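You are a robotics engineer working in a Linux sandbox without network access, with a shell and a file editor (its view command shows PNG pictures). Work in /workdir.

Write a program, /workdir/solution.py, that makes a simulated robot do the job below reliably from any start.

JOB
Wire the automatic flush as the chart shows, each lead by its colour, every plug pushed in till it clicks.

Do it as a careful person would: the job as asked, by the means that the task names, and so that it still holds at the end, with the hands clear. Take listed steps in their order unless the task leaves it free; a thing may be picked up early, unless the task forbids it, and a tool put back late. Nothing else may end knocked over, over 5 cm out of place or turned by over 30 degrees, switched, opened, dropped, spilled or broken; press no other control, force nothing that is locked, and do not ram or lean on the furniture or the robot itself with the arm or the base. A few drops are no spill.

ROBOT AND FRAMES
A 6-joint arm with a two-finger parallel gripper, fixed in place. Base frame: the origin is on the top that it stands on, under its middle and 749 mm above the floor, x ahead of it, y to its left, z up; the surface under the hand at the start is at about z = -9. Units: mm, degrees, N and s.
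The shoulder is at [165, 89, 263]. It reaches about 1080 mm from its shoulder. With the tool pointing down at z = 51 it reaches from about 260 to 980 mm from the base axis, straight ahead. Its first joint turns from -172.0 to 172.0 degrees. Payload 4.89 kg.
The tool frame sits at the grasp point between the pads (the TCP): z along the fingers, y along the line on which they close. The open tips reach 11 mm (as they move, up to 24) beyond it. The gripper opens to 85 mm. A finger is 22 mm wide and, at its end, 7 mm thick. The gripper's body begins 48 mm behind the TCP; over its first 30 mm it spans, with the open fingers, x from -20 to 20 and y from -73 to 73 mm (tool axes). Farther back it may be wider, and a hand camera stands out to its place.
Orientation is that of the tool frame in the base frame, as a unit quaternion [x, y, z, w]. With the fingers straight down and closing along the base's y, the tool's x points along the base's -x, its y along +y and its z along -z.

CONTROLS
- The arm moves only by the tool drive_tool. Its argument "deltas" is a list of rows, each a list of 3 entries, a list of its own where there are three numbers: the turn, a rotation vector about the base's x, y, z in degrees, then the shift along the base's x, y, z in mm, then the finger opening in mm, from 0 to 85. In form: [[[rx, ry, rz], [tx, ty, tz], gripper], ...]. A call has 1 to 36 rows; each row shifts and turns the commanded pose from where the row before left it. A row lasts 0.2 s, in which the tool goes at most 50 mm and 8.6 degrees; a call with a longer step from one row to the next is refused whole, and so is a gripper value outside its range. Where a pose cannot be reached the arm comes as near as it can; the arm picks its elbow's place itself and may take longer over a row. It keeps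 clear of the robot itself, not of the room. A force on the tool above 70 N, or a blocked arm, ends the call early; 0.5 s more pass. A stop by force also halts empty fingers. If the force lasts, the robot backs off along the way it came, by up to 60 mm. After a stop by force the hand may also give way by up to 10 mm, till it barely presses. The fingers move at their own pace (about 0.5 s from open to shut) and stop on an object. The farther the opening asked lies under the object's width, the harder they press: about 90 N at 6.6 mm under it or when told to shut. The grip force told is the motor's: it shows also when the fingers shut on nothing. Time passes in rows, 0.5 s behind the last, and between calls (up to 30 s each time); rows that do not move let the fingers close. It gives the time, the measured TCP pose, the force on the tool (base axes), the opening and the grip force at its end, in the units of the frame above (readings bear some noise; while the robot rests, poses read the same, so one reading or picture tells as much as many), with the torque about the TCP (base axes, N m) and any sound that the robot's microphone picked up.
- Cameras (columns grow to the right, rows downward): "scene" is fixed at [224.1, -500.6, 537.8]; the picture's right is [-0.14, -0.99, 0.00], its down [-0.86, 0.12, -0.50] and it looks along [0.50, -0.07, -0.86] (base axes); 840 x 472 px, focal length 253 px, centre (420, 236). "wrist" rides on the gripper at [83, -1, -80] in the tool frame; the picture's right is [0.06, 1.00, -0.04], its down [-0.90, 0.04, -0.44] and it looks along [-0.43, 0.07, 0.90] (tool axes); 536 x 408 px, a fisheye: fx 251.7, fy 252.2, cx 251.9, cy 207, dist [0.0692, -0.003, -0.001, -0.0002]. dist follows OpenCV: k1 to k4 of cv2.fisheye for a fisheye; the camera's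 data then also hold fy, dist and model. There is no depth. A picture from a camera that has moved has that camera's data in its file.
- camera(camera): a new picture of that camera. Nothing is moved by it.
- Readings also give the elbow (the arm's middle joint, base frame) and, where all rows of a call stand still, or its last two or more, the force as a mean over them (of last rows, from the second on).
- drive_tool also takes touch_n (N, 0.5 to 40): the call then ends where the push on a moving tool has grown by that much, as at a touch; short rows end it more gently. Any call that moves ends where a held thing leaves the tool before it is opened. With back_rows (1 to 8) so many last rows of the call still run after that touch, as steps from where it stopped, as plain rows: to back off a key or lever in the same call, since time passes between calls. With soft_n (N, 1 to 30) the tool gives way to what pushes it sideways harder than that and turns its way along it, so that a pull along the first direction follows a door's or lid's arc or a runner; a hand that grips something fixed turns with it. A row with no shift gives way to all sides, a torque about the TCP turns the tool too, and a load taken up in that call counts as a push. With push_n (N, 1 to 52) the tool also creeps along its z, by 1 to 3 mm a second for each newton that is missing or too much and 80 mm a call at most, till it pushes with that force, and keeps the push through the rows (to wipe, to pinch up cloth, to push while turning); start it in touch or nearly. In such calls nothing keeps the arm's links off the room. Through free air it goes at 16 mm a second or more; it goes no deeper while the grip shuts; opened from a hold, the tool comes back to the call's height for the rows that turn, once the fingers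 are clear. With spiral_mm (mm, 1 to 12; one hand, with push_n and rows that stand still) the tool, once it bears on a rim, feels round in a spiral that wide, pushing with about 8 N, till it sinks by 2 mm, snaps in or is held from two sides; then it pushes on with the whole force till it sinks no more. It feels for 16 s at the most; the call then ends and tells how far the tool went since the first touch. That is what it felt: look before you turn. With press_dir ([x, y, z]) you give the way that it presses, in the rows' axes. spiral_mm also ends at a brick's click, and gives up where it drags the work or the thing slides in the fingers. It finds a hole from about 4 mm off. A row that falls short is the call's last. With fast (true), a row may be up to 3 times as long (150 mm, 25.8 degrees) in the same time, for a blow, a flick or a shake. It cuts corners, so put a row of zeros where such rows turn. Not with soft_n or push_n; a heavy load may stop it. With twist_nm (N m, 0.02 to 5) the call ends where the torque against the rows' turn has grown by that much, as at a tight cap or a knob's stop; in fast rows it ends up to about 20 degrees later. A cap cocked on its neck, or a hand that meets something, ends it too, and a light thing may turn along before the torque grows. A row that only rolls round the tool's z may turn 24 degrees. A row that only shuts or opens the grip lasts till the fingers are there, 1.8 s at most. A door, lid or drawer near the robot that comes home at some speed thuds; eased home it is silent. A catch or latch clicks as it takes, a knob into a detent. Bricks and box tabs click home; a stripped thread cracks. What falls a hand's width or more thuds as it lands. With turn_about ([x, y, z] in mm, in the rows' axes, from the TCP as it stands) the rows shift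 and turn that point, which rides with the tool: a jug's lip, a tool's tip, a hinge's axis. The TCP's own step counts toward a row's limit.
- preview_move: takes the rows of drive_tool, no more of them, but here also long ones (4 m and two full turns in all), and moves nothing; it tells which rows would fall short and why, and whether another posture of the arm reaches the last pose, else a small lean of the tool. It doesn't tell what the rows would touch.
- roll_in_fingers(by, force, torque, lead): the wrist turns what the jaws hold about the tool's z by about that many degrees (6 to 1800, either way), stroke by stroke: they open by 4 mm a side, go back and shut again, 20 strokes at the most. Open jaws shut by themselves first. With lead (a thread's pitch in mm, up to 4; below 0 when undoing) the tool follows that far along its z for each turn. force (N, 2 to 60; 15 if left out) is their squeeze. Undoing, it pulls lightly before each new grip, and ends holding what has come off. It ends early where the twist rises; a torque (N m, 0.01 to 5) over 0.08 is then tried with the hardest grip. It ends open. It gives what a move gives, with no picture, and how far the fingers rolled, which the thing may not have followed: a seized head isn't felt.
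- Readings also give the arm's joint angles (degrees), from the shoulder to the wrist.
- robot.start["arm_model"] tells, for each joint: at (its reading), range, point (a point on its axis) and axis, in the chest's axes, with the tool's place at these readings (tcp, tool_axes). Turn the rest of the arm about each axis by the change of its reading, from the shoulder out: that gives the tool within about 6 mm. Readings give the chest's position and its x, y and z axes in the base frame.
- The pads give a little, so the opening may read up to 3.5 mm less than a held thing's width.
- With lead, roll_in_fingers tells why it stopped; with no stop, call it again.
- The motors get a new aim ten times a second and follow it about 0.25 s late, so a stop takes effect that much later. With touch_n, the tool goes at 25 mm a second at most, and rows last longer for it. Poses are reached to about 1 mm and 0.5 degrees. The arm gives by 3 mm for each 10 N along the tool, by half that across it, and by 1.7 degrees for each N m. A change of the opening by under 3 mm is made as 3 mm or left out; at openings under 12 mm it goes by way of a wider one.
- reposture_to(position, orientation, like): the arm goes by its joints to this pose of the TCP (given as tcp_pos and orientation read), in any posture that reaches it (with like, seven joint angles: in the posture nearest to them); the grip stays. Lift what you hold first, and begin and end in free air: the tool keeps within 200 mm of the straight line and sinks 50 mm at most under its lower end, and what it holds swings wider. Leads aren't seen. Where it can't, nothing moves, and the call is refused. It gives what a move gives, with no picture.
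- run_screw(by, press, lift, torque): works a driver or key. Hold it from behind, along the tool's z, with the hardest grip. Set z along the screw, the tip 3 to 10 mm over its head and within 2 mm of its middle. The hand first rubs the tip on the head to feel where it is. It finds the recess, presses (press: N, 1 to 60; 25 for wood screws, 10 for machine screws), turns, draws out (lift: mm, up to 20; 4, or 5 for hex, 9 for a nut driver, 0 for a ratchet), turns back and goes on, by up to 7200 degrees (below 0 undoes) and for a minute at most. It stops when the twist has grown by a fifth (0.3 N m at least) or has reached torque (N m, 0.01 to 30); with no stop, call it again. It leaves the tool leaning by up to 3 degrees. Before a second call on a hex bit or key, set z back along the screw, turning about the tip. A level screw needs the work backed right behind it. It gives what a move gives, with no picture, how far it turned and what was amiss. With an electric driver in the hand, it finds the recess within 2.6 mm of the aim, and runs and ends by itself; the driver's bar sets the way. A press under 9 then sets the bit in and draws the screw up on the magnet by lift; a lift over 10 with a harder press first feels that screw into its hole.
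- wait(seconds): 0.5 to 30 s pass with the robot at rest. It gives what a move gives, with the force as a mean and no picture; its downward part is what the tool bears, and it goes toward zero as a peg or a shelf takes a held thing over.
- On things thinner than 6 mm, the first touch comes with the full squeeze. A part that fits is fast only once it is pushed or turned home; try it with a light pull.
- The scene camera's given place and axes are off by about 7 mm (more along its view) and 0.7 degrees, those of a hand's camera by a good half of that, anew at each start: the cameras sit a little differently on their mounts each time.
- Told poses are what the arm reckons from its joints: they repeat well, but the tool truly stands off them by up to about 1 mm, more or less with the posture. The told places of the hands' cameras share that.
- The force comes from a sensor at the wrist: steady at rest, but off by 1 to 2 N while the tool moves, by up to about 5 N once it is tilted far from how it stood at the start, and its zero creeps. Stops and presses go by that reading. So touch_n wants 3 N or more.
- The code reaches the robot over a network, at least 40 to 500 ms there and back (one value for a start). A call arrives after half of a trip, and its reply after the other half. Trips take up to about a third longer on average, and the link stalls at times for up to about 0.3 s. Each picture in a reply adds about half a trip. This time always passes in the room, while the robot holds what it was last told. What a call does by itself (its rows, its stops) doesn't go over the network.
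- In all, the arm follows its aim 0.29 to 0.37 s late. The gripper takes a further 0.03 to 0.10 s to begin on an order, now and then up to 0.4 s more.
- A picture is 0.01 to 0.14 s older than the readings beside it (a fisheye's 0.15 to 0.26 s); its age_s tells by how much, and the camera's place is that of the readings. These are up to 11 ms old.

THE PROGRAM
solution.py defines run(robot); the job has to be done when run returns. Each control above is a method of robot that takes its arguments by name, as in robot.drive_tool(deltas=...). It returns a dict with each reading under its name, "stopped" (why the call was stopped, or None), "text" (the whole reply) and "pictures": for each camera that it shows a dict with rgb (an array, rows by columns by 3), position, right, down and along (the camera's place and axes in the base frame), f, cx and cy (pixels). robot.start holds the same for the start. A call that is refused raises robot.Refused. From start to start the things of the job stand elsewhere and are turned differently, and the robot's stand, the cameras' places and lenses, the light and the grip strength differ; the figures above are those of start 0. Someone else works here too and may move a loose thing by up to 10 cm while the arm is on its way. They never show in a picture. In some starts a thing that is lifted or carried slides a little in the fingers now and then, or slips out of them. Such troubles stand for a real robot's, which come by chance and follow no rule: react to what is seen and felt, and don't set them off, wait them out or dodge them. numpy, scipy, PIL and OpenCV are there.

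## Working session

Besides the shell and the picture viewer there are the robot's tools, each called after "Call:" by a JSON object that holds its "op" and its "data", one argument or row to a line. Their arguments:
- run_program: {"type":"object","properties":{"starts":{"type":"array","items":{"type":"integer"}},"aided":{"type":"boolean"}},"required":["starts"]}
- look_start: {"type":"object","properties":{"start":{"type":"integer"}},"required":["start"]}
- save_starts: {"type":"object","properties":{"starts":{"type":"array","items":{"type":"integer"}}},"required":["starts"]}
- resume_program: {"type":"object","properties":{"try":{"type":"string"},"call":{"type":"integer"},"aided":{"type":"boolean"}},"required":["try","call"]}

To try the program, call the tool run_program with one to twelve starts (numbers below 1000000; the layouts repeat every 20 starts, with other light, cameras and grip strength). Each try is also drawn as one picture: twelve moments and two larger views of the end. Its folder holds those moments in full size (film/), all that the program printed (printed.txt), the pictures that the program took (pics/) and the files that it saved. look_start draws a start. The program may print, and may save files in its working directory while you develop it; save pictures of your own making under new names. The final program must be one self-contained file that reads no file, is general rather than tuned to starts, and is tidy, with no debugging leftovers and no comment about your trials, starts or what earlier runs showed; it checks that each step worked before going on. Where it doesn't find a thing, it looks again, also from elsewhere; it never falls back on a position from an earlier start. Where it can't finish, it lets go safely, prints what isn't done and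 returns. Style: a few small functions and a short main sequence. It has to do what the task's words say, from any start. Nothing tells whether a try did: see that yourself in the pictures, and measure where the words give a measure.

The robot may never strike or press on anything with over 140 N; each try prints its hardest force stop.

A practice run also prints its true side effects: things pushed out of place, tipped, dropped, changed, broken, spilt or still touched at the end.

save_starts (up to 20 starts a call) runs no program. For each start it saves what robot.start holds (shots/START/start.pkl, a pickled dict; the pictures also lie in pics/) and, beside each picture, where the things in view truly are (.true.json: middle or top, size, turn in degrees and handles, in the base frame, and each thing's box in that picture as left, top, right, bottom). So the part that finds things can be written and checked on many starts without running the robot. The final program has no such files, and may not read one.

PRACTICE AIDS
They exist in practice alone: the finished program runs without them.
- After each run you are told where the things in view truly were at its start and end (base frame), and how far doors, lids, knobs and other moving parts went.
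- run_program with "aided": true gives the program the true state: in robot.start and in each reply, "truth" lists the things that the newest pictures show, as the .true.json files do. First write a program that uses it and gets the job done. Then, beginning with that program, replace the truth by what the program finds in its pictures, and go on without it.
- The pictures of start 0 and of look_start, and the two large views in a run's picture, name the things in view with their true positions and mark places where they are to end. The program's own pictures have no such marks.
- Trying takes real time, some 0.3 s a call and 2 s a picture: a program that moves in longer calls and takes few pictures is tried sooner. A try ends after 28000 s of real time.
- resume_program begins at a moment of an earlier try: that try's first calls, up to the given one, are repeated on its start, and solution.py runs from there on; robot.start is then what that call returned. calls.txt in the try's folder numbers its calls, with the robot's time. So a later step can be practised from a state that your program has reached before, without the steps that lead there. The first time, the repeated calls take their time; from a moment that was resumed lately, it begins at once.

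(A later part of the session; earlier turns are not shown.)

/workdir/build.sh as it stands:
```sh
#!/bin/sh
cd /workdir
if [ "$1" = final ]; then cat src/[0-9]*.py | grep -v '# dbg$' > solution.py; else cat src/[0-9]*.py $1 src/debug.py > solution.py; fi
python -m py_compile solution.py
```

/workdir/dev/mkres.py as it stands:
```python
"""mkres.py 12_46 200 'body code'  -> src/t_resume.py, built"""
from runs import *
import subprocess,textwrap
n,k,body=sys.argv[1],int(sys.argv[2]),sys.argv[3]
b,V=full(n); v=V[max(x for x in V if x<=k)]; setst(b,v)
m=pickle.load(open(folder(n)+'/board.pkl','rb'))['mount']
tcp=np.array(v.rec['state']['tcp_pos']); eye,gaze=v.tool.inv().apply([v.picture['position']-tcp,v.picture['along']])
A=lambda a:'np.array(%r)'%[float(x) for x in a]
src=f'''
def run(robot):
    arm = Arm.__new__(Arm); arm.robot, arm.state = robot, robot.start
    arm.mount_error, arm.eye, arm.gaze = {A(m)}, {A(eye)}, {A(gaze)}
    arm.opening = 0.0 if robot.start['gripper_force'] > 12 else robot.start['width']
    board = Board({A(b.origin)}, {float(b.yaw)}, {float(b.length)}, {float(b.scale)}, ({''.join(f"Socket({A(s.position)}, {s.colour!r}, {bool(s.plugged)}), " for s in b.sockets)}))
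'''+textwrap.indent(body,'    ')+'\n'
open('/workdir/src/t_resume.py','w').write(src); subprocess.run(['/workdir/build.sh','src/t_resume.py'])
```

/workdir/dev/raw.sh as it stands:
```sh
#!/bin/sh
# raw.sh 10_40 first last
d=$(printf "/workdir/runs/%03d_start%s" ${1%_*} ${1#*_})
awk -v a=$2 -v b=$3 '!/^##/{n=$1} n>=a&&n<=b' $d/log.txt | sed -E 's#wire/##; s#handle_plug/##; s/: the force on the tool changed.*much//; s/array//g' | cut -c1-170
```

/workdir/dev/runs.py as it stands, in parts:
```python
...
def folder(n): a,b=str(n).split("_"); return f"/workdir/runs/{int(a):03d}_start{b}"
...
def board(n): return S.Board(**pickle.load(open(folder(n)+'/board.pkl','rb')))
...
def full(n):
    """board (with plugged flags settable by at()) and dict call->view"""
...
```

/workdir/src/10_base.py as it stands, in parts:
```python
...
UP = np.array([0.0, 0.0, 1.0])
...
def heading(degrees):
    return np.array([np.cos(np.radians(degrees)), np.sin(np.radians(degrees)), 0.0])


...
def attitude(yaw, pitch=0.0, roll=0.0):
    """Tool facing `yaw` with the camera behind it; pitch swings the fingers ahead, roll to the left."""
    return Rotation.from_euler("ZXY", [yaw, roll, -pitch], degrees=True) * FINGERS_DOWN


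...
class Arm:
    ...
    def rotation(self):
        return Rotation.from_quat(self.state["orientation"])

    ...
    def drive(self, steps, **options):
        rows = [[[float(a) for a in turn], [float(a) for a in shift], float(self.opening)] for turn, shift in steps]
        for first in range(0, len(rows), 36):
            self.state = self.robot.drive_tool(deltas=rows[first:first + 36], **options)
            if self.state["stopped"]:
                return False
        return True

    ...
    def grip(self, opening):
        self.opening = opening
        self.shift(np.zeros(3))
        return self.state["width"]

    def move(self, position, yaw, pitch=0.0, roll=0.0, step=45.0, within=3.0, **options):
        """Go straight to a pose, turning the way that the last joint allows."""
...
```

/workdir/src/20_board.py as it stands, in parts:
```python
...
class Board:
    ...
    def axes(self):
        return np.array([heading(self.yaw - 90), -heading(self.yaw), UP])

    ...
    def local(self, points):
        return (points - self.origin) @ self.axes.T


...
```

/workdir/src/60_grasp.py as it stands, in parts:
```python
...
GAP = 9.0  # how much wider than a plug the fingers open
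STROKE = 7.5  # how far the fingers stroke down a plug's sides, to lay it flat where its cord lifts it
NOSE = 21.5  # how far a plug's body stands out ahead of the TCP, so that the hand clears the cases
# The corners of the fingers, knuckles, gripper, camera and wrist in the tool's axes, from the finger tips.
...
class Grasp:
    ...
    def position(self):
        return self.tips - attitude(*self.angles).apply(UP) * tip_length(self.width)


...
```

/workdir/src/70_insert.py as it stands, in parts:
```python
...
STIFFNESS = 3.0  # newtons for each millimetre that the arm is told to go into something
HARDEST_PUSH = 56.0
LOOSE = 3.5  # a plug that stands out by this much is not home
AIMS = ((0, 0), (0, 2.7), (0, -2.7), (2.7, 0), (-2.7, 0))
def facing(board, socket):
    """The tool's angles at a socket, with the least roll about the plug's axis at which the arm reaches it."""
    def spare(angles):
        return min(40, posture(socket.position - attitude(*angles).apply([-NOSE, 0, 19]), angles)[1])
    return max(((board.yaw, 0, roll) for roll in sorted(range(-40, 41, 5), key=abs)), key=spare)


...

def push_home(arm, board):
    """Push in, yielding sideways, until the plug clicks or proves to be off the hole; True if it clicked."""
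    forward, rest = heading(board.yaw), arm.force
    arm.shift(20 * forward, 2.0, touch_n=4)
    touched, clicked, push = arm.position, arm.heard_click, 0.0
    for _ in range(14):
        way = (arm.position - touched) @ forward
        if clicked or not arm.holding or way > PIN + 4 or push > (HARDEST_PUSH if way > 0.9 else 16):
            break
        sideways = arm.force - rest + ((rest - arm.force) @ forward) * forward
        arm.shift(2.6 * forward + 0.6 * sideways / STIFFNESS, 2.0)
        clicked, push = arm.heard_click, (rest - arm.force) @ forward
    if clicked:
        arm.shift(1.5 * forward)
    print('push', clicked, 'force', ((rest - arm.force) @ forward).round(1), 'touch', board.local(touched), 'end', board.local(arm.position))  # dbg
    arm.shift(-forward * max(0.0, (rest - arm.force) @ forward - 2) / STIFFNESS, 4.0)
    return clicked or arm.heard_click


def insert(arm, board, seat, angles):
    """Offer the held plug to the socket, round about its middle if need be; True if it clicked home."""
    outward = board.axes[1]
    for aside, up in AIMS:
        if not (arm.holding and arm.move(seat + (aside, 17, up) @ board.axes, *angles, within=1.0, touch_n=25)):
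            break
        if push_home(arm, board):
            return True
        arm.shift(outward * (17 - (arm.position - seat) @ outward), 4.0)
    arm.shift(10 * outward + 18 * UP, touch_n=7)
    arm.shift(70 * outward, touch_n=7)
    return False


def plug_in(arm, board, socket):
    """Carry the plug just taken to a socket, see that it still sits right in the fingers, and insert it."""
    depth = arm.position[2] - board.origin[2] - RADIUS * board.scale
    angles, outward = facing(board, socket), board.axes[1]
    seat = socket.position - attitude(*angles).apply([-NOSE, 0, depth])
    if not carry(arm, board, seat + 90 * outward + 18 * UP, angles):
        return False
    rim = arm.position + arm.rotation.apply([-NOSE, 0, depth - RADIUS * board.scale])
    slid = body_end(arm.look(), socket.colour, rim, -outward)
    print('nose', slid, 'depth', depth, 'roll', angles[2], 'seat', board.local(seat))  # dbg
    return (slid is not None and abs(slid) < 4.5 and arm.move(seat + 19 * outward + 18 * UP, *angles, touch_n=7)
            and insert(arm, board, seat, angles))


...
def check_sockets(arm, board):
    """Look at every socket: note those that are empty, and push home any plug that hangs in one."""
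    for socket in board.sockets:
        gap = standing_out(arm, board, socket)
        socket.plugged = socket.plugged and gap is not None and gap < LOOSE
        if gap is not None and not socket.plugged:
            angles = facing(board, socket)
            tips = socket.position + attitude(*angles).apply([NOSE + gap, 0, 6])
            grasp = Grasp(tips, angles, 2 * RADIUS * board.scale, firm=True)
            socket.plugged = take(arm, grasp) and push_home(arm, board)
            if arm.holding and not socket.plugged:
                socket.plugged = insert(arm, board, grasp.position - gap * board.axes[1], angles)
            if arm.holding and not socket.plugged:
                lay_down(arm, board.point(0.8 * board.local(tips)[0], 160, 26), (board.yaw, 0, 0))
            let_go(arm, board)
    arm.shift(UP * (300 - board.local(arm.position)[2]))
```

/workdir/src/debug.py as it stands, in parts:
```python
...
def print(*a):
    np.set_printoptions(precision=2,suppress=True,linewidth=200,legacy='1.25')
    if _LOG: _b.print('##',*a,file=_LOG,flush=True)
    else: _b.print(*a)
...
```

```bash
cd /workdir; cat > dev/ed.py <<'E'
import re
def sub(p,a,b):
    p='/workdir/src/'+p; s=open(p).read(); assert a in s,a; open(p,'w').write(s.replace(a,b))
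def func(p,name,new):
    """replace a top-level function"""
    p='/workdir/src/'+p; s=open(p).read()
    m=re.search(r'^def '+name+r'\(.*?\n\n\n',s,re.S|re.M); assert m,name
    open(p,'w').write(s[:m.start()]+(new.strip('\n')+'\n\n\n' if new else '')+s[m.end():])
E
cd dev; python - <<'E'
from ed import *
func('60_grasp.py','take','''
def stroke_flat(arm, grasp):
    """Stroke down a plug's sides with a light grip, which lays it flat where its cord has lifted it."""
    for height in (8.0, 4.0):
        if not arm.move(grasp.position + height * UP, *grasp.angles, step=2.5, within=0.8, touch_n=4):
            return
        if arm.grip(grasp.width - 1.6) > grasp.width - 0.8:
            arm.move(grasp.position, *grasp.angles, step=2.0, within=1.2, touch_n=20)
            return
        arm.grip(grasp.width + 3)


def take(arm, grasp):
    """Lower the open fingers with care and shut them; True if they hold something of the right width."""
    arm.opening, goal = max(grasp.width + GAP, 17.0), grasp.position
    slack = 1.3 if grasp.firm else 4.0
    if (arm.move(goal + 120 * UP, *grasp.angles) and arm.move(goal + 70 * UP, *grasp.angles)
            and arm.move(goal + 20 * UP, *grasp.angles, within=1.5, touch_n=5)):
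        if grasp.firm:
            stroke_flat(arm, grasp)
        if arm.opening > grasp.width:
            arm.move(goal, *grasp.angles, step=2.5, within=1.2, touch_n=4)
    return abs(arm.position[2] - goal[2]) < slack and abs(arm.grip(0.0) - grasp.width) < slack and arm.holding
''')
sub('60_grasp.py','''STROKE = 7.5  # how far the fingers stroke down a plug's sides, to lay it flat where its cord lifts it
''','')
E
python mkres.py 12_46 272 'top = overview(arm, board); handle_plug(arm, board, top, next_plug(top, dict.fromkeys(COLOURS,0)), 0)'
```

```text
(no output)
```

Call:
{"op": "resume_program", "data": {
  "try": "012_start46",
  "call": 272,
  "aided": true
}}

```text
start 46: the program ran to its end; ended at 634 s after 17 calls; force stops 0; side effects: none; picture: runs/017_start46/film.png
truly, at the start (base frame, mm): yellow lead middle [236.0, -645.0, 3.0]; yellow plug middle [194.0, -475.0, 6.0], turned 5.0 degrees; yellow plug middle [303.0, -537.0, 6.0], turned -11.0 degrees; red lead middle [226.0, -283.0, 2.0]; red plug middle [156.0, -392.0, 6.0], turned -38.0 degrees; red plug middle [231.0, -444.0, 6.0], turned -179.0 degrees; green lead middle [311.0, -300.0, 2.0]; green plug middle [264.0, -450.0, 6.0], turned -1.0 degrees; green plug middle [330.0, -432.0, 6.0], turned -19.0 degrees; blue lead middle [241.0, -810.0, 3.0]; blue plug middle [242.0, -666.0, 6.0], turned -161.0 degrees; blue plug middle [266.0, -678.0, 7.0], turned -56.0 degrees
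truly, at the end (base frame, mm): yellow lead middle [259.0, -430.0, 21.0]; yellow plug middle [382.0, -316.0, 50.0], turned -88.0 degrees; yellow plug middle [376.0, -447.0, 50.0], turned -83.0 degrees; red lead middle [288.0, -351.0, 28.0]; red plug middle [388.0, -166.0, 50.0], turned 81.0 degrees; red plug middle [374.0, -496.0, 50.0], turned -118.0 degrees; green lead middle [301.0, -660.0, 30.0]; green plug middle [371.0, -545.0, 51.0], turned -81.0 degrees; blue lead middle [82.0, -566.0, 3.0]; blue plug middle [159.0, -458.0, 6.0], turned -39.0 degrees; blue plug middle [85.0, -419.0, 6.0], turned 8.0 degrees
```

```bash
cd /workdir; dev/raw.sh 17_46 9 60
```

```text
9 take/move 613.6 [85.5, -425.1, 44.8] q7 156.7 F [-1.3, -0.5, 0.8] T  g 0 w 23.0  
10 take/stroke_flat/move 615.4 [85.6, -425.0, 33.0] q7 156.7 F [-0.2, -0.6, 0.3] T  g 0 w 23.0  
11 take/stroke_flat/grip/shift 616.6 [85.6, -424.9, 32.9] q7 156.7 F [-0.21, -0.47, 0.48] T  g 0 w 11.9  
12 take/stroke_flat/grip/shift 617.9 [85.6, -424.9, 32.8] q7 156.7 F [-0.21, -0.46, 0.43] T  g 0 w 17.3  
13 take/stroke_flat/move 619.1 [85.4, -424.9, 29.1] q7 156.7 F [-0.9, -0.7, 0.1] T  g 0 w 17.3  
14 take/stroke_flat/grip/shift 620.1 [85.4, -424.9, 29.1] q7 156.5 F [-1.4, -0.16, 0.52] T  g 65 w 13.7  
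15 take/stroke_flat/move 621.0 [85.4, -425.0, 29.0] q7 156.5 F [-1.7, -0.3, 0.9] T  g 5 w 14.0 stopped in row 2: the held thing left the tool; the commande 
16 let_go/grip/shift 622.2 [85.4, -425.0, 29.0] q7 156.5 F [-1.49, -0.29, 0.69] T  g 0 w 23.8  
17 let_go/shift 633.8 [85.5, -424.3, 298.5] q7 156.5 F [-0.3, 0.3, 0.1] T  g 0 w 23.8  
```

```bash
cd /workdir/dev; grep -E '^15 ' ../runs/017_start46/log.txt | cut -c1-400; python mkres.py 12_46 272 '
top = overview(arm, board); near, seen = close_up(arm, board, next_plug(top, dict.fromkeys(COLOURS,0))); g = firm_grasp(near, seen)
arm.opening = 23; arm.move(g.position + 70 * UP, *g.angles); arm.move(g.position + 20 * UP, *g.angles, touch_n=5)
for under, wide in ((1.6, 3), (1.1, 3), (1.6, 9), (2.5, 9)):
    print(under, wide, g.width, g.position[2])
    arm.grip(g.width + wide)
    arm.move(g.position + 4 * UP, *g.angles, step=2.5, within=0.8, touch_n=4)
    arm.grip(g.width - under); arm.shift(np.zeros(3)); arm.shift(np.zeros(3))
    arm.move(g.position, *g.angles, step=2.0, within=1.2, touch_n=20); print(arm.state["stopped"])
    arm.grip(0.0); arm.shift(np.zeros(3)); arm.grip(6.0); arm.grip(0.0)
arm.grip(23); arm.grip(0.0)
'
```

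```text
15 handle_plug/take/stroke_flat/move 621.0 [85.4, -425.0, 29.0] q7 156.5 F [-1.7, -0.3, 0.9] T  g 5 w 14.0 stopped in row 2: the held thing left the tool; the commande 
```

Call:
{"op": "resume_program", "data": {
  "try": "012_start46",
  "call": 272,
  "aided": true
}}

```text
start 46: the program ran to its end; ended at 671 s after 56 calls; force stops 0; side effects: fs blue lead b is still touched; picture: runs/018_start46/film.png
truly, at the start (base frame, mm): yellow lead middle [236.0, -645.0, 3.0]; yellow plug middle [194.0, -475.0, 6.0], turned 5.0 degrees; yellow plug middle [303.0, -537.0, 6.0], turned -11.0 degrees; red lead middle [226.0, -283.0, 2.0]; red plug middle [156.0, -392.0, 6.0], turned -38.0 degrees; red plug middle [231.0, -444.0, 6.0], turned -179.0 degrees; green lead middle [311.0, -300.0, 2.0]; green plug middle [264.0, -450.0, 6.0], turned -1.0 degrees; green plug middle [330.0, -432.0, 6.0], turned -19.0 degrees; blue lead middle [241.0, -810.0, 3.0]; blue plug middle [242.0, -666.0, 6.0], turned -161.0 degrees; blue plug middle [266.0, -678.0, 7.0], turned -56.0 degrees
truly, at the end (base frame, mm): yellow lead middle [259.0, -430.0, 21.0]; yellow plug middle [382.0, -316.0, 50.0], turned -88.0 degrees; yellow plug middle [376.0, -447.0, 50.0], turned -83.0 degrees; red lead middle [288.0, -351.0, 28.0]; red plug middle [388.0, -166.0, 50.0], turned 81.0 degrees; red plug middle [374.0, -496.0, 50.0], turned -118.0 degrees; green lead middle [301.0, -660.0, 30.0]; green plug middle [371.0, -545.0, 51.0], turned -81.0 degrees; blue lead middle [81.0, -567.0, 3.0]; blue plug middle [159.0, -458.0, 6.0], turned -40.0 degrees; blue plug middle [85.0, -422.0, 6.0], turned 8.0 degrees
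```

```bash
cd /workdir; dev/raw.sh 18_46 8 80 | sed -E 's/q7 [0-9.-]+ //; s/ T  / /'
```

```text
8 move 612.3 [84.4, -425.3, 44.8] F [-0.9, 0.2, 1.0] g 0 w 23.0  
## 1.6 3 14.239426977033885 24.953540082784205
9 grip/shift 613.5 [84.4, -425.2, 44.7] F [-0.77, 0.16, 1.12] g 0 w 17.3  
10 move 615.7 [85.4, -425.3, 30.0] F [-0.8, -0.1, 0.0] g 0 w 17.3  
11 move 616.7 [85.5, -425.2, 28.5] F [0.2, 0.3, 0.1] g 0 w 17.3  
12 grip/shift 618.2 [85.5, -425.3, 28.5] F [0.03, 0.19, 0.05] g 16 w 14.0  
13 shift 619.2 [85.5, -425.3, 28.5] F [0.03, 0.21, -0.03] g 16 w 14.0  
14 shift 620.2 [85.5, -425.3, 28.5] F [0.0, 0.22, -0.01] g 16 w 14.0  
15 move 621.5 [85.2, -425.4, 28.5] F [0.8, 4.1, 12.1] g 15 w 14.0  
16 move 622.7 [85.2, -425.6, 28.5] F [0.7, 5.1, 20.9] g 16 w 14.0  
17 move 623.9 [84.2, -426.0, 23.4] F [-1.4, -3.7, 7.2] g 18 w 13.7  
## None
18 grip/shift 625.6 [84.6, -425.8, 23.4] F [-1.43, 1.59, 18.72] g 57 w 13.7  
19 shift 626.6 [84.6, -425.8, 23.4] F [-1.72, 1.63, 18.78] g 57 w 13.7  
20 grip/shift 628.1 [84.6, -425.8, 23.4] F [-1.04, -0.15, 1.76] g 56 w 13.7  
21 grip/shift 629.1 [84.6, -425.8, 23.4] F [-0.93, 0.04, 1.44] g 57 w 13.7  
## 1.1 3 14.239426977033885 24.953540082784205
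22 grip/shift 630.3 [84.6, -425.8, 23.4] F [-0.94, 0.13, 1.09] g 0 w 17.3  
23 move 631.4 [85.1, -424.9, 23.2] F [-1.4, -0.4, 1.1] g 0 w 17.3 stopped in row 2 a 
24 grip/shift 633.1 [85.2, -424.8, 23.3] F [-1.09, 0.22, 0.71] g 3 w 14.0  
25 shift 634.1 [85.2, -424.8, 23.3] F [-1.15, 0.23, 0.57] g 3 w 14.0  
26 shift 635.2 [85.2, -424.8, 23.3] F [-1.17, 0.22, 0.55] g 3 w 14.0  
27 move 636.2 [85.2, -424.9, 24.9] F [-0.1, -0.1, 0.2] g 3 w 14.0  
## None
28 grip/shift 637.4 [85.2, -424.9, 24.8] F [0.06, -0.32, 0.36] g 65 w 14.0  
29 shift 638.4 [85.2, -424.9, 24.8] F [0.07, -0.3, 0.37] g 64 w 14.0  
30 grip/shift 639.4 [85.2, -424.9, 24.8] F [0.05, -0.31, 0.33] g 65 w 14.0  
31 grip/shift 640.4 [85.2, -424.9, 24.8] F [0.04, -0.3, 0.33] g 65 w 14.0  
## 1.6 9 14.239426977033885 24.953540082784205
32 grip/shift 641.7 [85.2, -424.9, 24.8] F [0.03, -0.32, 0.34] g 0 w 23.0  
33 move 642.9 [85.3, -426.3, 29.0] F [-0.8, -0.2, 0.3] g 0 w 23.0  
34 move 643.9 [85.0, -425.3, 29.0] F [-0.2, -0.1, 0.8] g 0 w 23.0  
35 grip/shift 645.1 [85.1, -425.2, 29.0] F [-0.51, -0.26, 0.58] g 4 w 14.0  
36 shift 646.2 [85.1, -425.2, 29.0] F [-0.65, -0.36, 0.2] g 4 w 14.0  
37 shift 647.2 [85.1, -425.2, 29.0] F [-0.65, -0.38, 0.21] g 3 w 14.0  
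38 move 649.3 [85.2, -425.5, 28.5] F [0.3, 1.2, 11.1] g 15 w 14.0  
39 move 650.5 [85.2, -425.6, 28.5] F [0.8, 3.5, 20.3] g 15 w 14.0  
40 move 651.7 [85.4, -425.7, 28.4] F [-0.1, 2.8, 28.6] g 15 w 14.0  
## None
41 grip/shift 653.6 [85.1, -425.8, 28.3] F [1.35, 1.64, 29.01] g 65 w 14.0  
42 shift 654.7 [85.0, -425.9, 28.3] F [0.92, 1.81, 28.6] g 65 w 14.0  
43 grip/shift 656.1 [85.0, -426.0, 28.4] F [-0.59, -0.27, 0.84] g 64 w 14.0  
44 grip/shift 657.1 [85.0, -426.0, 28.4] F [-0.57, -0.04, 0.56] g 65 w 14.0  
## 2.5 9 14.239426977033885 24.953540082784205
45 grip/shift 658.4 [85.0, -426.0, 28.3] F [-0.55, -0.05, 0.38] g 0 w 23.8  
46 move 659.6 [85.5, -423.9, 23.1] F [-1.3, -0.1, 0.9] g 0 w 23.8 stopped in row 1 a 
47 grip/shift 661.0 [85.5, -423.7, 23.4] F [-0.77, -0.27, 2.54] g 17 w 14.0  
48 shift 662.0 [85.5, -423.7, 23.4] F [-0.68, -0.5, 3.21] g 17 w 14.0  
49 shift 663.0 [85.5, -423.8, 23.4] F [-0.7, -0.55, 3.21] g 17 w 14.0  
50 move 664.2 [85.2, -426.0, 24.1] F [-1.0, -0.2, 0.5] g 17 w 14.0  
## None
51 grip/shift 665.5 [85.2, -426.0, 24.1] F [-0.83, -0.24, 0.6] g 56 w 14.0  
52 shift 666.6 [85.2, -426.1, 24.1] F [-0.85, -0.25, 0.63] g 56 w 14.0  
53 grip/shift 667.6 [85.2, -426.0, 24.1] F [-0.86, -0.25, 0.61] g 56 w 14.0  
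54 grip/shift 668.6 [85.2, -426.1, 24.1] F [-0.85, -0.22, 0.64] g 56 w 14.0  
55 grip/shift 669.9 [85.2, -426.0, 24.0] F [-0.85, -0.27, 0.75] g 0 w 23.0  
56 grip/shift 671.1 [85.2, -426.0, 24.1] F [-0.94, -0.22, 0.75] g 64 w 14.0  
```

```bash
cd /workdir/dev; cat > prof.py <<'E'
from runs import *
import re
for n in sys.argv[1:]:
    b,V=full(n); print(n); cur=[];tilt=None
    for l in open(folder(n)+'/log.txt'):
        if l[0].isdigit() and ' PIC ' in l and 'plug_in' in l:
            v=V[int(l.split()[0])]; tcp=np.array(v.rec['state']['tcp_pos'])
            ts=[t for t in v.rec['truth'] or [] if 'plug' in t['name']]
            tilt=90-min(ts,key=lambda t:np.linalg.norm(np.array(t['centre'])-tcp))['tilt'] if ts else '?'
        if l[0].isdigit() and 'push_home' in l:
            a=re.findall(r'\[([^\]]*)\]',l); p=np.array(eval(a[0])); f=np.array(eval(a[1]))
            cur.append(f"{b.local(p)[1]:.1f}/{f@b.axes[1]:.0f}"+('*' if 'heard' in l else ''))
        if l.startswith('## push'):
            if tilt is not None: print(' t',tilt,' '.join(cur))
            cur=[];tilt=None
E
python prof.py 12_46 12_45 11_55
```

```text
12_46
 t 0 28.4/-1 28.2/4 27.0/10 26.8/16 25.1/19 25.0/29 24.7/35 21.5/35 19.9/35* 19.8/40
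 t 0 20.2/3 29.4/-2 29.2/7 27.9/9 27.0/15 25.7/20 25.5/29 23.2/32 21.1/31* 21.1/36
 t 0 21.2/1 30.6/-2 30.1/7 28.4/10 27.6/15 27.4/22 25.2/23 22.1/20* 21.3/25
 t 0 21.5/1 31.0/2 29.8/4 28.7/10 27.6/16 27.3/23 25.2/24 22.1/22* 21.8/26
 t 4 22.1/5 29.9/-1 29.6/7 28.4/9 27.1/13 27.0/20 26.1/25 25.9/34 25.6/40 21.8/36* 21.4/39
 t 0 21.7/3 30.8/-0 30.6/5 29.7/8 28.0/12 27.9/17 26.5/20 26.3/26 26.1/31 23.8/30 21.2/31* 21.2/36
 t 0 21.5/10 29.9/-1 29.8/6 28.3/8 27.2/13 27.1/19 25.0/20 24.8/29 24.6/37 24.5/43 21.0/40* 20.6/45
12_45
 t 0 28.9/-2 28.5/5 27.1/10 26.5/13 25.5/19 23.7/22 20.9/19* 20.6/23
 t 5 20.8/4 28.0/-1 27.8/5 27.0/9 26.5/13 26.1/18 25.8/22 25.6/29 25.1/33 24.9/37 23.5/41 23.4/46 23.2/53 21.5/52 21.2/57
 t 11 21.6/17 27.7/1 27.6/6 26.8/11 26.6/17 26.5/21 25.9/27 25.2/31 25.1/36 24.9/40 24.2/45 24.0/51 23.8/55 22.0/57 20.5/58
 t 6 20.2/19 28.2/-1 28.1/4 26.6/8 26.0/12 25.8/17 25.5/21 24.6/26 24.5/31 23.3/36 23.2/41 23.0/47 21.0/48 20.9/53 20.7/57
 t 0 21.3/17 27.8/0 27.6/6 26.6/10 25.7/17 25.4/24 23.2/26 20.2/26* 20.1/31
 t 0 20.5/-0 27.1/-1 27.0/6 26.0/11 24.6/16 23.7/19 22.1/23 19.4/23* 19.4/28
 t 0 19.7/2 29.1/-1 28.7/4 27.3/8 26.7/12 25.9/15 24.6/19 23.4/23 20.6/21* 20.2/23
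 t 2 20.4/9 27.4/-2 27.3/6 26.3/11 25.2/17 24.0/21 23.8/30 20.7/26* 20.1/29
 t 4 20.4/3 28.5/-2 28.2/6 26.8/9 25.9/16 25.1/23 24.9/32 23.3/34 22.3/40 22.2/47 21.8/57
 t 7 28.4/1 27.7/-4 27.6/4 26.3/10 25.9/16 25.0/23 24.8/31 23.8/36 23.7/44 23.4/54 22.3/57
 t 8 27.0/1 27.6/-3 27.4/4 26.1/11 25.9/18 25.8/25 24.7/33 24.5/41 24.3/47 23.2/52 22.0/57
 t 7 26.8/1 28.3/-3 28.1/7 26.7/10 26.2/17 26.2/25 25.1/32 24.8/40 24.6/46 23.2/53 22.5/58
11_55
 t 0 30.0/-2 29.5/4 27.9/8 26.5/12 25.9/19 24.5/23 21.2/20* 20.7/25
 t 0 20.9/1 27.9/-3 27.9/3 27.4/8 26.5/12 25.7/17 24.1/19 21.3/17* 20.8/23
 t 0 20.9/6 28.5/-3 28.4/3 26.6/8 25.8/13 24.2/19 23.9/27 22.3/27 19.6/28* 19.6/34
 t 0 20.1/1 28.7/-3 28.5/5 27.6/10 26.5/15 25.3/19 25.0/25 22.2/27 20.7/30* 20.6/37
 t 0 21.1/0 29.3/-3 29.1/3 27.7/8 26.8/16 25.6/20 25.4/28 22.7/27 20.6/31* 20.6/35
 t 0 21.2/-2 30.5/-5 30.5/3 28.8/8 28.1/14 26.5/19 26.3/26 26.1/35 23.1/31 21.7/39* 21.6/43
 t 0 22.3/1 28.1/-3 28.1/3 27.5/10 26.7/14 25.6/19 25.4/25 23.0/24 20.5/27* 20.4/31
 t 0 20.7/7 29.8/-2 29.6/4 28.4/8 27.3/13 26.1/19 24.9/22 21.6/20* 21.1/22
```

```bash
cd /workdir/dev; cat > prof2.py <<'E'
from runs import *
import re
R={}
for n in sys.argv[1:]:
    b,V=full(n); cur=[];tilt=None; T0=None
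    for l in open(folder(n)+'/log.txt'):
        if l[0].isdigit() and ' PIC ' in l and 'plug_in' in l:
            v=V[int(l.split()[0])]; tcp=np.array(v.rec['state']['tcp_pos']); cur=[]
            T0=np.array(v.rec['state']['torque']); F0=np.array(v.rec['state']['ft_force'])
            ts=[t for t in v.rec['truth'] or [] if 'plug' in t['name']]
            tilt=90-min(ts,key=lambda t:np.linalg.norm(np.array(t['centre'])-tcp))['tilt'] if ts else None
        if l[0].isdigit() and 'push_home' in l and T0 is not None:
            a=re.findall(r'\[([^\]]*)\]',l); p=np.array(eval(a[0])); f=np.array(eval(a[1]))-F0; T=np.array(eval(a[2]))-T0
            s=min(b.sockets,key=lambda s:np.linalg.norm(s.position-p))
            M=1000*T-np.cross(s.position-p,f)
            if f@b.axes[1]>20: cur.append(f"{f@b.axes[1]:.0f}:{M@b.axes[0]:.0f}"+('*' if 'heard' in l else ''))
        if l.startswith('## push'):
            if tilt is not None and len(cur)>3: R.setdefault(tilt,[]).append(n+' '+' '.join(cur))
            cur=[];tilt=None
for t in sorted(R):
    for l in R[t][:12]: print(t,l)
E
python prof2.py 12_46 12_45 11_55 12_40 12_52
```

```text
Traceback (most recent call last):
  File "/workdir/dev/prof2.py", line 13, in <module>
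    a=re.findall(r'\[([^\]]*)\]',l); p=np.array(eval(a[0])); f=np.array(eval(a[1]))-F0; T=np.array(eval(a[2]))-T0
                                                                                                        ~^^^
IndexError: list index out of range
```

```bash
cd /workdir/dev; python prof2.py 12_46 12_45 12_42 12_40 12_52 | cut -c1-110
```

```text
0 12_46 28:-120 34:-110 34:-75 34:24* 39:125
0 12_46 29:12 31:91 30:73* 36:190
0 12_46 23:131 23:126 21:161* 26:329
0 12_46 26:178 31:160 29:74 31:178* 36:292
0 12_46 28:40 36:39 42:69 39:24* 44:136
0 12_45 24:87 26:64 26:73* 31:268
0 12_42 23:124 24:206 26:168* 29:253
0 12_42 22:39 24:42 23:85* 28:173
0 12_42 21:77 28:89 25:127* 29:221
0 12_42 22:37 22:33 26:134* 29:161
0 12_40 23:85 25:73 23:-5* 28:131
0 12_40 22:142 27:168 30:121 33:108* 37:72
1 12_42 21:93 25:88 22:104* 25:191
2 12_45 21:-51 29:-9 26:35* 29:120
4 12_46 24:-29 33:14 39:43 35:217* 38:298
4 12_45 23:136 32:190 34:219 41:158 47:258 57:295
5 12_45 22:204 28:244 32:223 36:240 41:297 45:318 53:316 52:359 57:334
6 12_45 21:147 26:126 31:180 36:250 41:264 47:313 47:347 53:392 57:332
6 12_40 26:141 31:172 37:166 42:234 49:185 54:239 58:375
7 12_45 23:95 32:118 36:172 44:163 54:223 58:206
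7 12_45 24:25 31:89 40:158 46:157 53:240 58:188
8 12_45 25:110 34:207 41:232 47:212 52:256 57:215
8 12_40 20:-62 26:26 32:21 37:41 43:145 48:147 56:152
10 12_40 21:99 29:174 33:224 40:234 45:243 52:328 59:336
10 12_52 22:148 27:191 33:148 37:56 44:112 51:212 55:359 60:408
11 12_45 20:84 26:80 31:147 35:187 39:218 45:245 50:182 54:191 56:238 58:246
11 12_40 23:128 31:136 38:115 44:248 49:341 56:280 61:256
13 12_40 26:149 33:152 39:156 44:171 50:253 57:412
13 12_40 26:94 34:206 40:177 45:183 51:192 57:220
18 12_52 24:130 30:130 36:184 44:148 51:147 57:170
18 12_52 20:177 26:221 35:250 42:249 47:281 53:233 61:238
19 12_52 23:55 29:87 35:32 41:55 49:95 54:90 62:127
```

```bash
cd /workdir/dev; python - <<'E'
from ed import *
func('60_grasp.py','stroke_flat','')
func('60_grasp.py','take','''
def take(arm, grasp):
    """Lower the open fingers with care and shut them; True if they hold something of the right width."""
    arm.opening, goal = max(grasp.width + GAP, 17.0), grasp.position
    if (arm.move(goal + 120 * UP, *grasp.angles) and arm.move(goal + 70 * UP, *grasp.angles)
            and arm.move(goal + 20 * UP, *grasp.angles, within=1.5, touch_n=5)):
        arm.move(goal, *grasp.angles, step=2.5, within=1.2, touch_n=4)
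    slack = 1.3 if grasp.firm else 4.0
    return abs(arm.position[2] - goal[2]) < slack and abs(arm.grip(0.0) - grasp.width) < slack and arm.holding
''')
func('70_insert.py','push_home','''
def push_home(arm, board, socket):
    """Push in, yielding sideways and raising the plug's nose where it jams; True if it clicked."""
    forward, rest, (yaw, pitch, roll) = heading(board.yaw), arm.force, facing(board, socket)
    arm.shift(20 * forward, 2.0, touch_n=4)
    touched, clicked, rocks = arm.position, arm.heard_click, list(ROCKS)
    aim, turned = arm.position, arm.rotation
    for _ in range(24):
        load, lever = arm.force - rest, arm.position - socket.position
        push, way = -load @ forward, (arm.position - touched) @ forward
        if clicked or not arm.holding or not rocks or -lever @ forward < 14 or push > 16 and way < 0.9 and not pitch:
            break
        if push > HARDEST_PUSH - 14:
            pitch = rocks.pop(0)
        turn = attitude(yaw, pitch, roll) * arm.rotation.inv()
        shift = (min(HARDEST_PUSH - push, 8) * forward + 0.6 * (load + push * forward)) / STIFFNESS
        shift += turn.apply(lever) - lever
        arm.drive([(turn.as_rotvec(degrees=True) / 4, shift / 4)] * 4)
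        aim, turned, clicked = aim + shift, turn * turned, arm.heard_click
    if clicked:
        arm.shift(1.5 * forward)
        aim += 1.5 * forward
    print('push', clicked, 'force', ((rest - arm.force) @ forward).round(1), 'touch', board.local(touched), 'end', board.local(arm.position), 'pitch', pitch)  # dbg
    arm.drive([((arm.rotation * turned.inv()).as_rotvec(degrees=True) / 4, (arm.position - aim) / 4)] * 4)
    return clicked or arm.heard_click
''')
sub('70_insert.py','HARDEST_PUSH = 56.0','HARDEST_PUSH = 56.0\nROCKS = (1, 2, 4, 7, 10, 13, 16, 19, 22, 25)')
sub('70_insert.py','def insert(arm, board, seat, angles):','def insert(arm, board, socket, seat, angles):')
sub('70_insert.py','push_home(arm, board)','push_home(arm, board, socket)')
sub('70_insert.py','insert(arm, board, seat, angles))','insert(arm, board, socket, seat, angles))')
sub('70_insert.py','insert(arm, board, grasp.position','insert(arm, board, socket, grasp.position')
E
python mkres.py 12_46 272 'top = overview(arm, board); handle_plug(arm, board, top, next_plug(top, dict.fromkeys(COLOURS,0)), 0)'
```

```text
(no output)
```

Call:
{"op": "resume_program", "data": {
  "try": "012_start46",
  "call": 272,
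  "aided": true
}}

```text
start 46: the program ran to its end; ended at 667 s after 30 calls; force stops 0; side effects: none; picture: runs/019_start46/film.png
truly, at the start (base frame, mm): yellow lead middle [236.0, -645.0, 3.0]; yellow plug middle [194.0, -475.0, 6.0], turned 5.0 degrees; yellow plug middle [303.0, -537.0, 6.0], turned -11.0 degrees; red lead middle [226.0, -283.0, 2.0]; red plug middle [156.0, -392.0, 6.0], turned -38.0 degrees; red plug middle [231.0, -444.0, 6.0], turned -179.0 degrees; green lead middle [311.0, -300.0, 2.0]; green plug middle [264.0, -450.0, 6.0], turned -1.0 degrees; green plug middle [330.0, -432.0, 6.0], turned -19.0 degrees; blue lead middle [241.0, -810.0, 3.0]; blue plug middle [242.0, -666.0, 6.0], turned -161.0 degrees; blue plug middle [266.0, -678.0, 7.0], turned -56.0 degrees
truly, at the end (base frame, mm): yellow lead middle [260.0, -430.0, 21.0]; yellow plug middle [382.0, -316.0, 50.0], turned -88.0 degrees; yellow plug middle [376.0, -447.0, 50.0], turned -83.0 degrees; red lead middle [288.0, -351.0, 28.0]; red plug middle [388.0, -166.0, 50.0], turned 82.0 degrees; red plug middle [374.0, -496.0, 50.0], turned -122.0 degrees; green lead middle [301.0, -660.0, 29.0]; green plug middle [371.0, -545.0, 50.0], turned -82.0 degrees; green plug middle [358.0, -874.0, 50.0], turned 85.0 degrees; blue lead middle [281.0, -522.0, 11.0]; blue plug middle [154.0, -435.0, 6.0], turned 22.0 degrees; blue plug middle [370.0, -593.0, 50.0], turned -82.0 degrees; wiring chart middle [608.0, -588.0, 131.0], turned -86.0 degrees
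```

```bash
cd /workdir; dev/raw.sh 19_46 14 80 | sed -E 's/q7 [0-9.-]+ //; s/ T  / /; s#plug_in/##; s#insert/##'; cd dev; python mkres.py 12_40 253 'arm.grip(0.0); print(plug_in(arm, board, board.sockets[2])); let_go(arm, board)'
```

```text
14 PIC 2 look
## nose -0.75 depth 18.80392910334911 roll 0 seat [73.24 21.63 70.11]
15 move 635.4 [343.5, -591.9, 86.3] F [-1.2, 0.6, 0.4] g 64 w 14.4  
16 move 636.9 [344.9, -591.5, 68.4] F [-0.5, -0.6, 1.0] g 65 w 14.4  
17 push_home/shift 638.9 [354.2, -592.1, 67.9] F [2.0, -1.3, -2.7] T [-2.4, 0.0, -0.3] g 65 w 14.4 stopped in row 7 a 
18 push_home 640.5 [354.4, -592.5, 68.1] F [-6.1, 1.9, 1.2] T [-2.3, -0.4, 0.5] g 65 w 14.4  
19 push_home 642.1 [355.8, -592.5, 67.9] F [-9.4, 1.1, 1.0] T [-2.3, -0.2, 0.2] g 65 w 14.0  
20 push_home 643.8 [356.9, -592.2, 67.8] F [-13.8, 0.1, 0.5] T [-2.4, -0.1, -0.3] g 65 w 14.0  
21 push_home 645.4 [357.2, -592.3, 68.0] F [-22.0, 2.2, 1.4] T [-2.8, -0.5, 0.3] g 65 w 14.0  
22 push_home 647.0 [358.7, -592.5, 67.8] F [-21.4, 0.3, 1.2] T [-2.4, 0.0, -0.2] g 65 w 14.0  
23 push_home 648.6 [359.1, -592.5, 67.9] F [-28.1, 0.2, 2.3] T [-2.5, -0.3, -0.2] g 64 w 14.0  
24 push_home 650.2 [359.1, -592.7, 67.8] F [-35.0, 1.1, 2.4] T [-2.3, -0.1, 0.2] g 65 w 14.0  
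25 push_home 651.8 [359.4, -592.8, 68.1] F [-42.5, 2.4, 3.4] T [-2.3, -0.4, 0.3] g 65 w 14.0  
26 push_home 653.5 [363.0, -592.6, 67.6] F [-41.1, 1.7, 0.1] T [-2.6, 0.5, -0.2] g 64 w 14.0  {'heard': 'snap'}
27 push_home/shift 654.5 [363.1, -592.6, 67.7] F [-46.1, 1.7, 0.3] T [-2.6, 0.2, -0.2] g 65 w 14.0  
## push True force 45.7 touch [72.94 29.64 69.32] end [73.06 20.73 69.12] pitch 1
28 push_home 656.1 [363.1, -592.7, 67.8] F [-0.4, -0.4, -3.0] T [-2.6, 0.2, 0.0] g 65 w 14.0  
29 let_go/grip/shift 657.3 [363.2, -592.7, 68.7] F [-0.28, -0.15, -0.87] g 0 w 23.0  
30 let_go/shift 667.3 [363.1, -592.6, 299.5] F [-1.6, 0.3, 0.6] g 0 w 23.0  
```

Call:
{"op": "resume_program", "data": {
  "try": "012_start40",
  "call": 253,
  "aided": true
}}

```text
start 40: the program ran to its end; ended at 509 s after 25 calls; force stops 0; side effects: none; picture: runs/020_start40/film.png
truly, at the start (base frame, mm): yellow lead middle [425.0, -259.0, -6.0]; yellow plug middle [571.0, -254.0, -2.0], turned -98.0 degrees; yellow plug middle [563.0, -305.0, -2.0], turned 81.0 degrees; red lead middle [839.0, -68.0, -6.0]; red plug middle [723.0, -91.0, -2.0], turned -72.0 degrees; red plug middle [693.0, -143.0, -2.0], turned -59.0 degrees; green lead middle [831.0, -187.0, -6.0]; green plug middle [673.0, -179.0, -2.0], turned -82.0 degrees; green plug middle [720.0, -279.0, -2.0], turned -85.0 degrees; blue lead middle [306.0, -193.0, -5.0]; blue plug middle [432.0, -158.0, -2.0], turned -124.0 degrees; blue plug middle [455.0, -256.0, -2.0], turned 90.0 degrees; wiring chart middle [517.0, -591.0, 115.0], turned 179.0 degrees
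truly, at the end (base frame, mm): yellow lead middle [637.0, -253.0, 13.0]; yellow plug middle [612.0, -368.0, 41.0], turned 176.0 degrees; yellow plug middle [746.0, -358.0, 40.0], turned -49.0 degrees; red lead middle [839.0, -68.0, -6.0]; red plug middle [723.0, -91.0, -2.0], turned -72.0 degrees; red plug middle [693.0, -143.0, -2.0], turned -60.0 degrees; green lead middle [831.0, -187.0, -6.0]; green plug middle [672.0, -179.0, -2.0], turned -83.0 degrees; green plug middle [720.0, -279.0, -2.0], turned 95.0 degrees; blue lead middle [411.0, -230.0, -6.0]; blue plug middle [456.0, -136.0, -2.0], turned -95.0 degrees; blue plug middle [589.0, -191.0, -2.0], turned 109.0 degrees; wiring chart middle [517.0, -591.0, 115.0], turned 179.0 degrees
```

```bash
cd /workdir; dev/raw.sh 20_40 4 40 | sed -E 's/q7 [0-9.-]+ //; s/ T  / /; s#plug_in/##; s#insert/##'
```

```text
4 PIC 0 look
## nose -2.25 depth 19.402966325548515 roll 0 seat [-70.23  21.38  68.99]
5 move 469.1 [609.4, -340.6, 77.7] F [0.1, 0.0, -0.1] g 68 w 13.2  
6 move 470.6 [611.3, -341.9, 59.3] F [0.4, -0.3, 0.4] g 68 w 13.2  
7 move 471.6 [610.7, -343.1, 59.5] F [0.1, -0.4, 0.6] g 68 w 13.2  
8 push_home/shift 473.7 [611.2, -353.8, 61.0] F [0.3, -0.9, 3.3] T [-86.1, 0.2, -0.2] g 68 w 13.2 stopped in row 7 a 
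9 push_home 475.3 [611.0, -354.2, 61.5] F [-1.1, 4.0, 4.2] T [-85.5, -0.6, 0.1] g 68 w 13.2  
10 push_home 476.9 [611.2, -355.2, 61.2] F [0.2, 8.2, 1.7] T [-85.9, -0.1, -0.2] g 67 w 13.2  
11 push_home 478.5 [611.3, -355.7, 61.2] F [-3.2, 15.4, 3.9] T [-85.9, -0.3, -0.4] g 67 w 13.2  
12 push_home 480.1 [610.9, -355.7, 61.2] F [-1.9, 20.6, 5.3] T [-85.7, -0.4, 0.4] g 68 w 13.2  
13 push_home 481.7 [611.0, -355.5, 61.2] F [-2.6, 28.2, 4.6] T [-85.8, -0.3, 0.0] g 68 w 13.2  
14 push_home 483.3 [611.0, -355.7, 61.5] F [-4.0, 35.0, 4.0] T [-85.6, -0.7, -0.2] g 67 w 13.2  
15 push_home 485.0 [611.3, -356.3, 60.9] F [-2.2, 40.1, 4.4] T [-85.9, -0.1, 0.2] g 68 w 13.2  
16 push_home 486.5 [611.4, -356.5, 60.9] F [-6.1, 46.9, 3.5] T [-85.5, -0.3, -0.4] g 68 w 13.2  
17 push_home 488.1 [611.3, -356.7, 60.6] F [-2.9, 52.1, 2.8] T [-85.7, 0.5, -0.0] g 68 w 13.2  
18 push_home 489.7 [611.5, -357.1, 59.5] F [-5.2, 52.3, 1.5] T [-85.9, 2.4, -0.0] g 68 w 13.2  
19 push_home 491.3 [611.2, -357.1, 58.9] F [-1.3, 54.8, 2.1] T [-85.8, 3.6, 0.2] g 67 w 13.2  
20 push_home 492.9 [611.3, -358.6, 56.9] F [-1.5, 44.8, -2.3] T [-85.6, 7.6, 0.1] g 68 w 13.2  
21 push_home 494.5 [611.7, -359.4, 55.9] F [-5.1, 51.5, -0.7] T [-86.0, 10.0, -0.4] g 67 w 13.2  {'heard': 'snap'}
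22 push_home/shift 495.5 [611.7, -359.4, 55.9] F [-5.9, 55.4, 0.4] T [-85.8, 10.0, -0.4] g 68 w 13.2  
## push True force 56.1 touch [-69.89  27.37  70.52] end [-69.98  21.75  65.42] pitch 10
23 push_home 497.2 [611.7, -359.4, 55.9] F [-0.1, 0.8, 3.3] T [-85.9, 10.0, -0.6] g 68 w 13.2  
## True
24 let_go/grip/shift 498.4 [611.6, -359.2, 54.9] F [-0.02, 0.14, 1.48] g 0 w 22.4  
25 let_go/shift 508.6 [611.4, -358.8, 290.6] F [-0.1, -0.1, 0.0] g 0 w 22.4  
```

```bash
cd /workdir; ls runs | tail -3; sed -n 1,8p src/70_insert.py; grep -n "def " src/60_grasp.py src/70_insert.py | cut -c1-110; cd dev; python mkres.py 12_52 323 'arm.grip(0.0); print(plug_in(arm, board, board.sockets[2])); let_go(arm, board)'
```

```text
018_start46
019_start46
020_start40
# ---------------------------------------------------------------- plugging in

STIFFNESS = 3.0  # newtons for each millimetre that the arm is told to go into something
HARDEST_PUSH = 56.0
ROCKS = (1, 2, 4, 7, 10, 13, 16, 19, 22, 25)
LOOSE = 3.5  # a plug that stands out by this much is not home
AIMS = ((0, 0), (0, 2.7), (0, -2.7), (2.7, 0), (-2.7, 0))

src/60_grasp.py:22:    def position(self):
src/60_grasp.py:26:def hand_fits(board, grasp):
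src/60_grasp.py:37:def firm_grasp(top, plug):
src/60_grasp.py:46:def holds(top, plug, least_cord):
src/60_grasp.py:61:def loose_grasp(top, plug, least_cord=0):
src/60_grasp.py:72:def take(arm, grasp):
src/60_grasp.py:82:def free_place(top, plug, grasp):
src/60_grasp.py:98:def lay_down(arm, place, angles):
src/60_grasp.py:106:def let_go(arm, board):
src/70_insert.py:10:def facing(board, socket):
src/70_insert.py:12:    def spare(angles):
src/70_insert.py:17:def body_end(view, colour, rim, forward):
src/70_insert.py:28:def carry(arm, board, goal, angles):
src/70_insert.py:37:def push_home(arm, board, socket):
src/70_insert.py:63:def insert(arm, board, socket, seat, angles):
src/70_insert.py:77:def plug_in(arm, board, socket):
src/70_insert.py:91:def choose_socket(top, plug):
src/70_insert.py:98:def standing_out(arm, board, socket):
src/70_insert.py:114:def check_sockets(arm, board):
```

Call:
{"op": "resume_program", "data": {
  "try": "012_start52",
  "call": 323,
  "aided": true
}}

```text
start 52: the program ran to its end; ended at 863 s after 33 calls; force stops 0; side effects: none; picture: runs/021_start52/film.png
truly, at the start (base frame, mm): 
truly, at the end (base frame, mm): yellow lead middle [689.0, -229.0, 20.0]; yellow plug middle [623.0, -346.0, 49.0], turned 168.0 degrees; yellow plug middle [757.0, -345.0, 48.0], turned -146.0 degrees; red lead middle [753.0, -286.0, 24.0]; red plug middle [576.0, -347.0, 48.0], turned 26.0 degrees; red plug middle [907.0, -345.0, 48.0], turned -173.0 degrees; green lead middle [349.0, -305.0, 23.0]; green plug middle [528.0, -347.0, 48.0], turned -1.0 degrees; green plug middle [197.0, -349.0, 48.0], turned -1.0 degrees; blue lead middle [769.0, -62.0, 14.0]; blue plug middle [743.0, -104.0, 5.0], turned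 -164.0 degrees; blue plug middle [708.0, -240.0, 5.0], turned 174.0 degrees; wiring chart middle [551.0, -620.0, 137.0], turned -179.0 degrees
```

```bash
cd /workdir; dev/raw.sh 21_52 4 60 | sed -E 's/q7 [0-9.-]+ //; s/ T  / /; s#plug_in/##; s#insert/##'
```

```text
4 PIC 0 look
## nose -2.25 depth 19.408788846544148 roll 0 seat [-71.12  21.46  69.96]
5 move 808.4 [622.4, -319.2, 86.5] F [0.0, 0.5, -1.0] g 95 w 13.2  
6 move 809.9 [623.6, -321.3, 67.6] F [-0.8, 0.5, -1.2] g 95 w 13.2  
7 push_home/shift 812.5 [623.4, -332.9, 66.6] F [-1.0, 0.5, -1.1] T [-89.5, -0.4, -0.2] g 95 w 13.2 stopped in row 9 a 
8 push_home 814.1 [623.2, -333.1, 67.9] F [-0.8, 7.1, 1.1] T [-89.5, 0.1, 0.1] g 95 w 13.2  
9 push_home 815.7 [623.4, -333.2, 68.0] F [-1.1, 12.7, 1.5] T [-89.8, -0.1, 0.1] g 94 w 13.2  
10 push_home 817.3 [623.5, -333.4, 68.2] F [-3.3, 21.9, 4.4] T [-89.8, -0.7, -0.1] g 95 w 13.2  
## push False force 21.4 touch [-71.59  26.98  68.72] end [-71.69  26.48  70.32] pitch 0
11 push_home 819.0 [623.0, -335.2, 71.1] F [-4.1, 0.2, 3.1] T [-90.0, 0.1, 0.1] g 94 w 13.2  
12 shift 820.6 [623.3, -319.9, 69.2] F [0.0, 0.5, -1.5] g 95 w 13.2  
13 move 821.6 [622.2, -321.9, 70.3] F [-0.2, 1.0, -1.3] g 95 w 13.2  
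14 push_home/shift 824.2 [623.0, -334.9, 71.4] F [-1.1, 2.1, 1.3] T [-89.8, 0.2, -0.1] g 95 w 13.2 stopped in row 10  
15 push_home 825.8 [622.8, -335.2, 71.7] F [-1.3, 6.5, 1.5] T [-89.5, -0.4, 0.1] g 94 w 13.2  
16 push_home 827.4 [622.9, -335.2, 71.7] F [0.8, 15.3, 1.3] T [-89.5, -0.4, -0.1] g 95 w 13.2  
17 push_home 829.2 [623.1, -335.9, 71.2] F [0.1, 18.5, 1.4] T [-89.8, -0.3, 0.0] g 95 w 13.2  
18 push_home 830.8 [623.1, -335.9, 71.2] F [-0.7, 24.8, 2.3] T [-89.7, -0.2, -0.1] g 95 w 13.2  
19 push_home 832.4 [623.1, -336.0, 71.2] F [-2.9, 32.0, 2.0] T [-89.6, -0.5, -0.2] g 95 w 13.2  
20 push_home 834.0 [623.0, -336.0, 71.2] F [-1.6, 40.1, 3.8] T [-89.5, -0.4, -0.1] g 94 w 13.2  
21 push_home 835.6 [622.9, -336.0, 71.3] F [-1.2, 45.7, 2.0] T [-89.5, -0.6, 0.0] g 94 w 13.2  
22 push_home 837.2 [622.9, -335.6, 70.7] F [-0.9, 52.2, 1.4] T [-89.5, 0.8, 0.2] g 95 w 13.2  
23 push_home 838.8 [622.8, -335.4, 70.5] F [-2.6, 55.9, 0.5] T [-89.7, 1.5, 0.1] g 94 w 13.2  
24 push_home 840.4 [623.0, -334.5, 69.3] F [1.8, 55.6, -1.0] T [-89.4, 4.1, -0.2] g 95 w 13.2  
25 push_home 842.0 [623.0, -333.7, 67.9] F [-0.4, 57.8, -1.2] T [-89.8, 7.2, -0.3] g 95 w 13.2  
26 push_home 843.6 [623.1, -333.8, 66.2] F [-2.0, 56.1, -3.2] T [-89.6, 10.1, -0.0] g 95 w 13.2  
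27 push_home 845.3 [622.9, -333.9, 64.6] F [2.0, 53.5, -4.3] T [-89.6, 13.5, 0.3] g 94 w 13.2  
28 push_home 846.8 [622.9, -334.0, 63.1] F [-2.5, 55.1, -4.4] T [-89.7, 16.2, 0.0] g 94 w 13.2  
29 push_home 848.5 [623.0, -335.7, 61.4] F [-0.1, 48.0, -5.1] T [-89.5, 19.3, -0.0] g 95 w 13.2  {'heard': 'snap'}
30 push_home/shift 849.5 [623.0, -335.7, 61.4] F [-0.9, 53.2, -4.6] T [-89.5, 19.3, -0.0] g 94 w 13.2  
## push True force 52.2 touch [-71.18  24.99  73.52] end [-71.17  24.19  63.52] pitch 19
31 push_home 851.0 [623.0, -335.7, 61.3] F [-0.1, 0.7, -0.6] T [-89.5, 19.5, -0.0] g 95 w 13.2  
## True
32 let_go/grip/shift 852.3 [623.0, -335.7, 61.2] F [-0.45, 0.37, -0.68] g 0 w 23.3  
33 let_go/shift 862.6 [622.8, -335.8, 298.3] F [-0.7, 0.3, -1.2] g 0 w 23.3  
```

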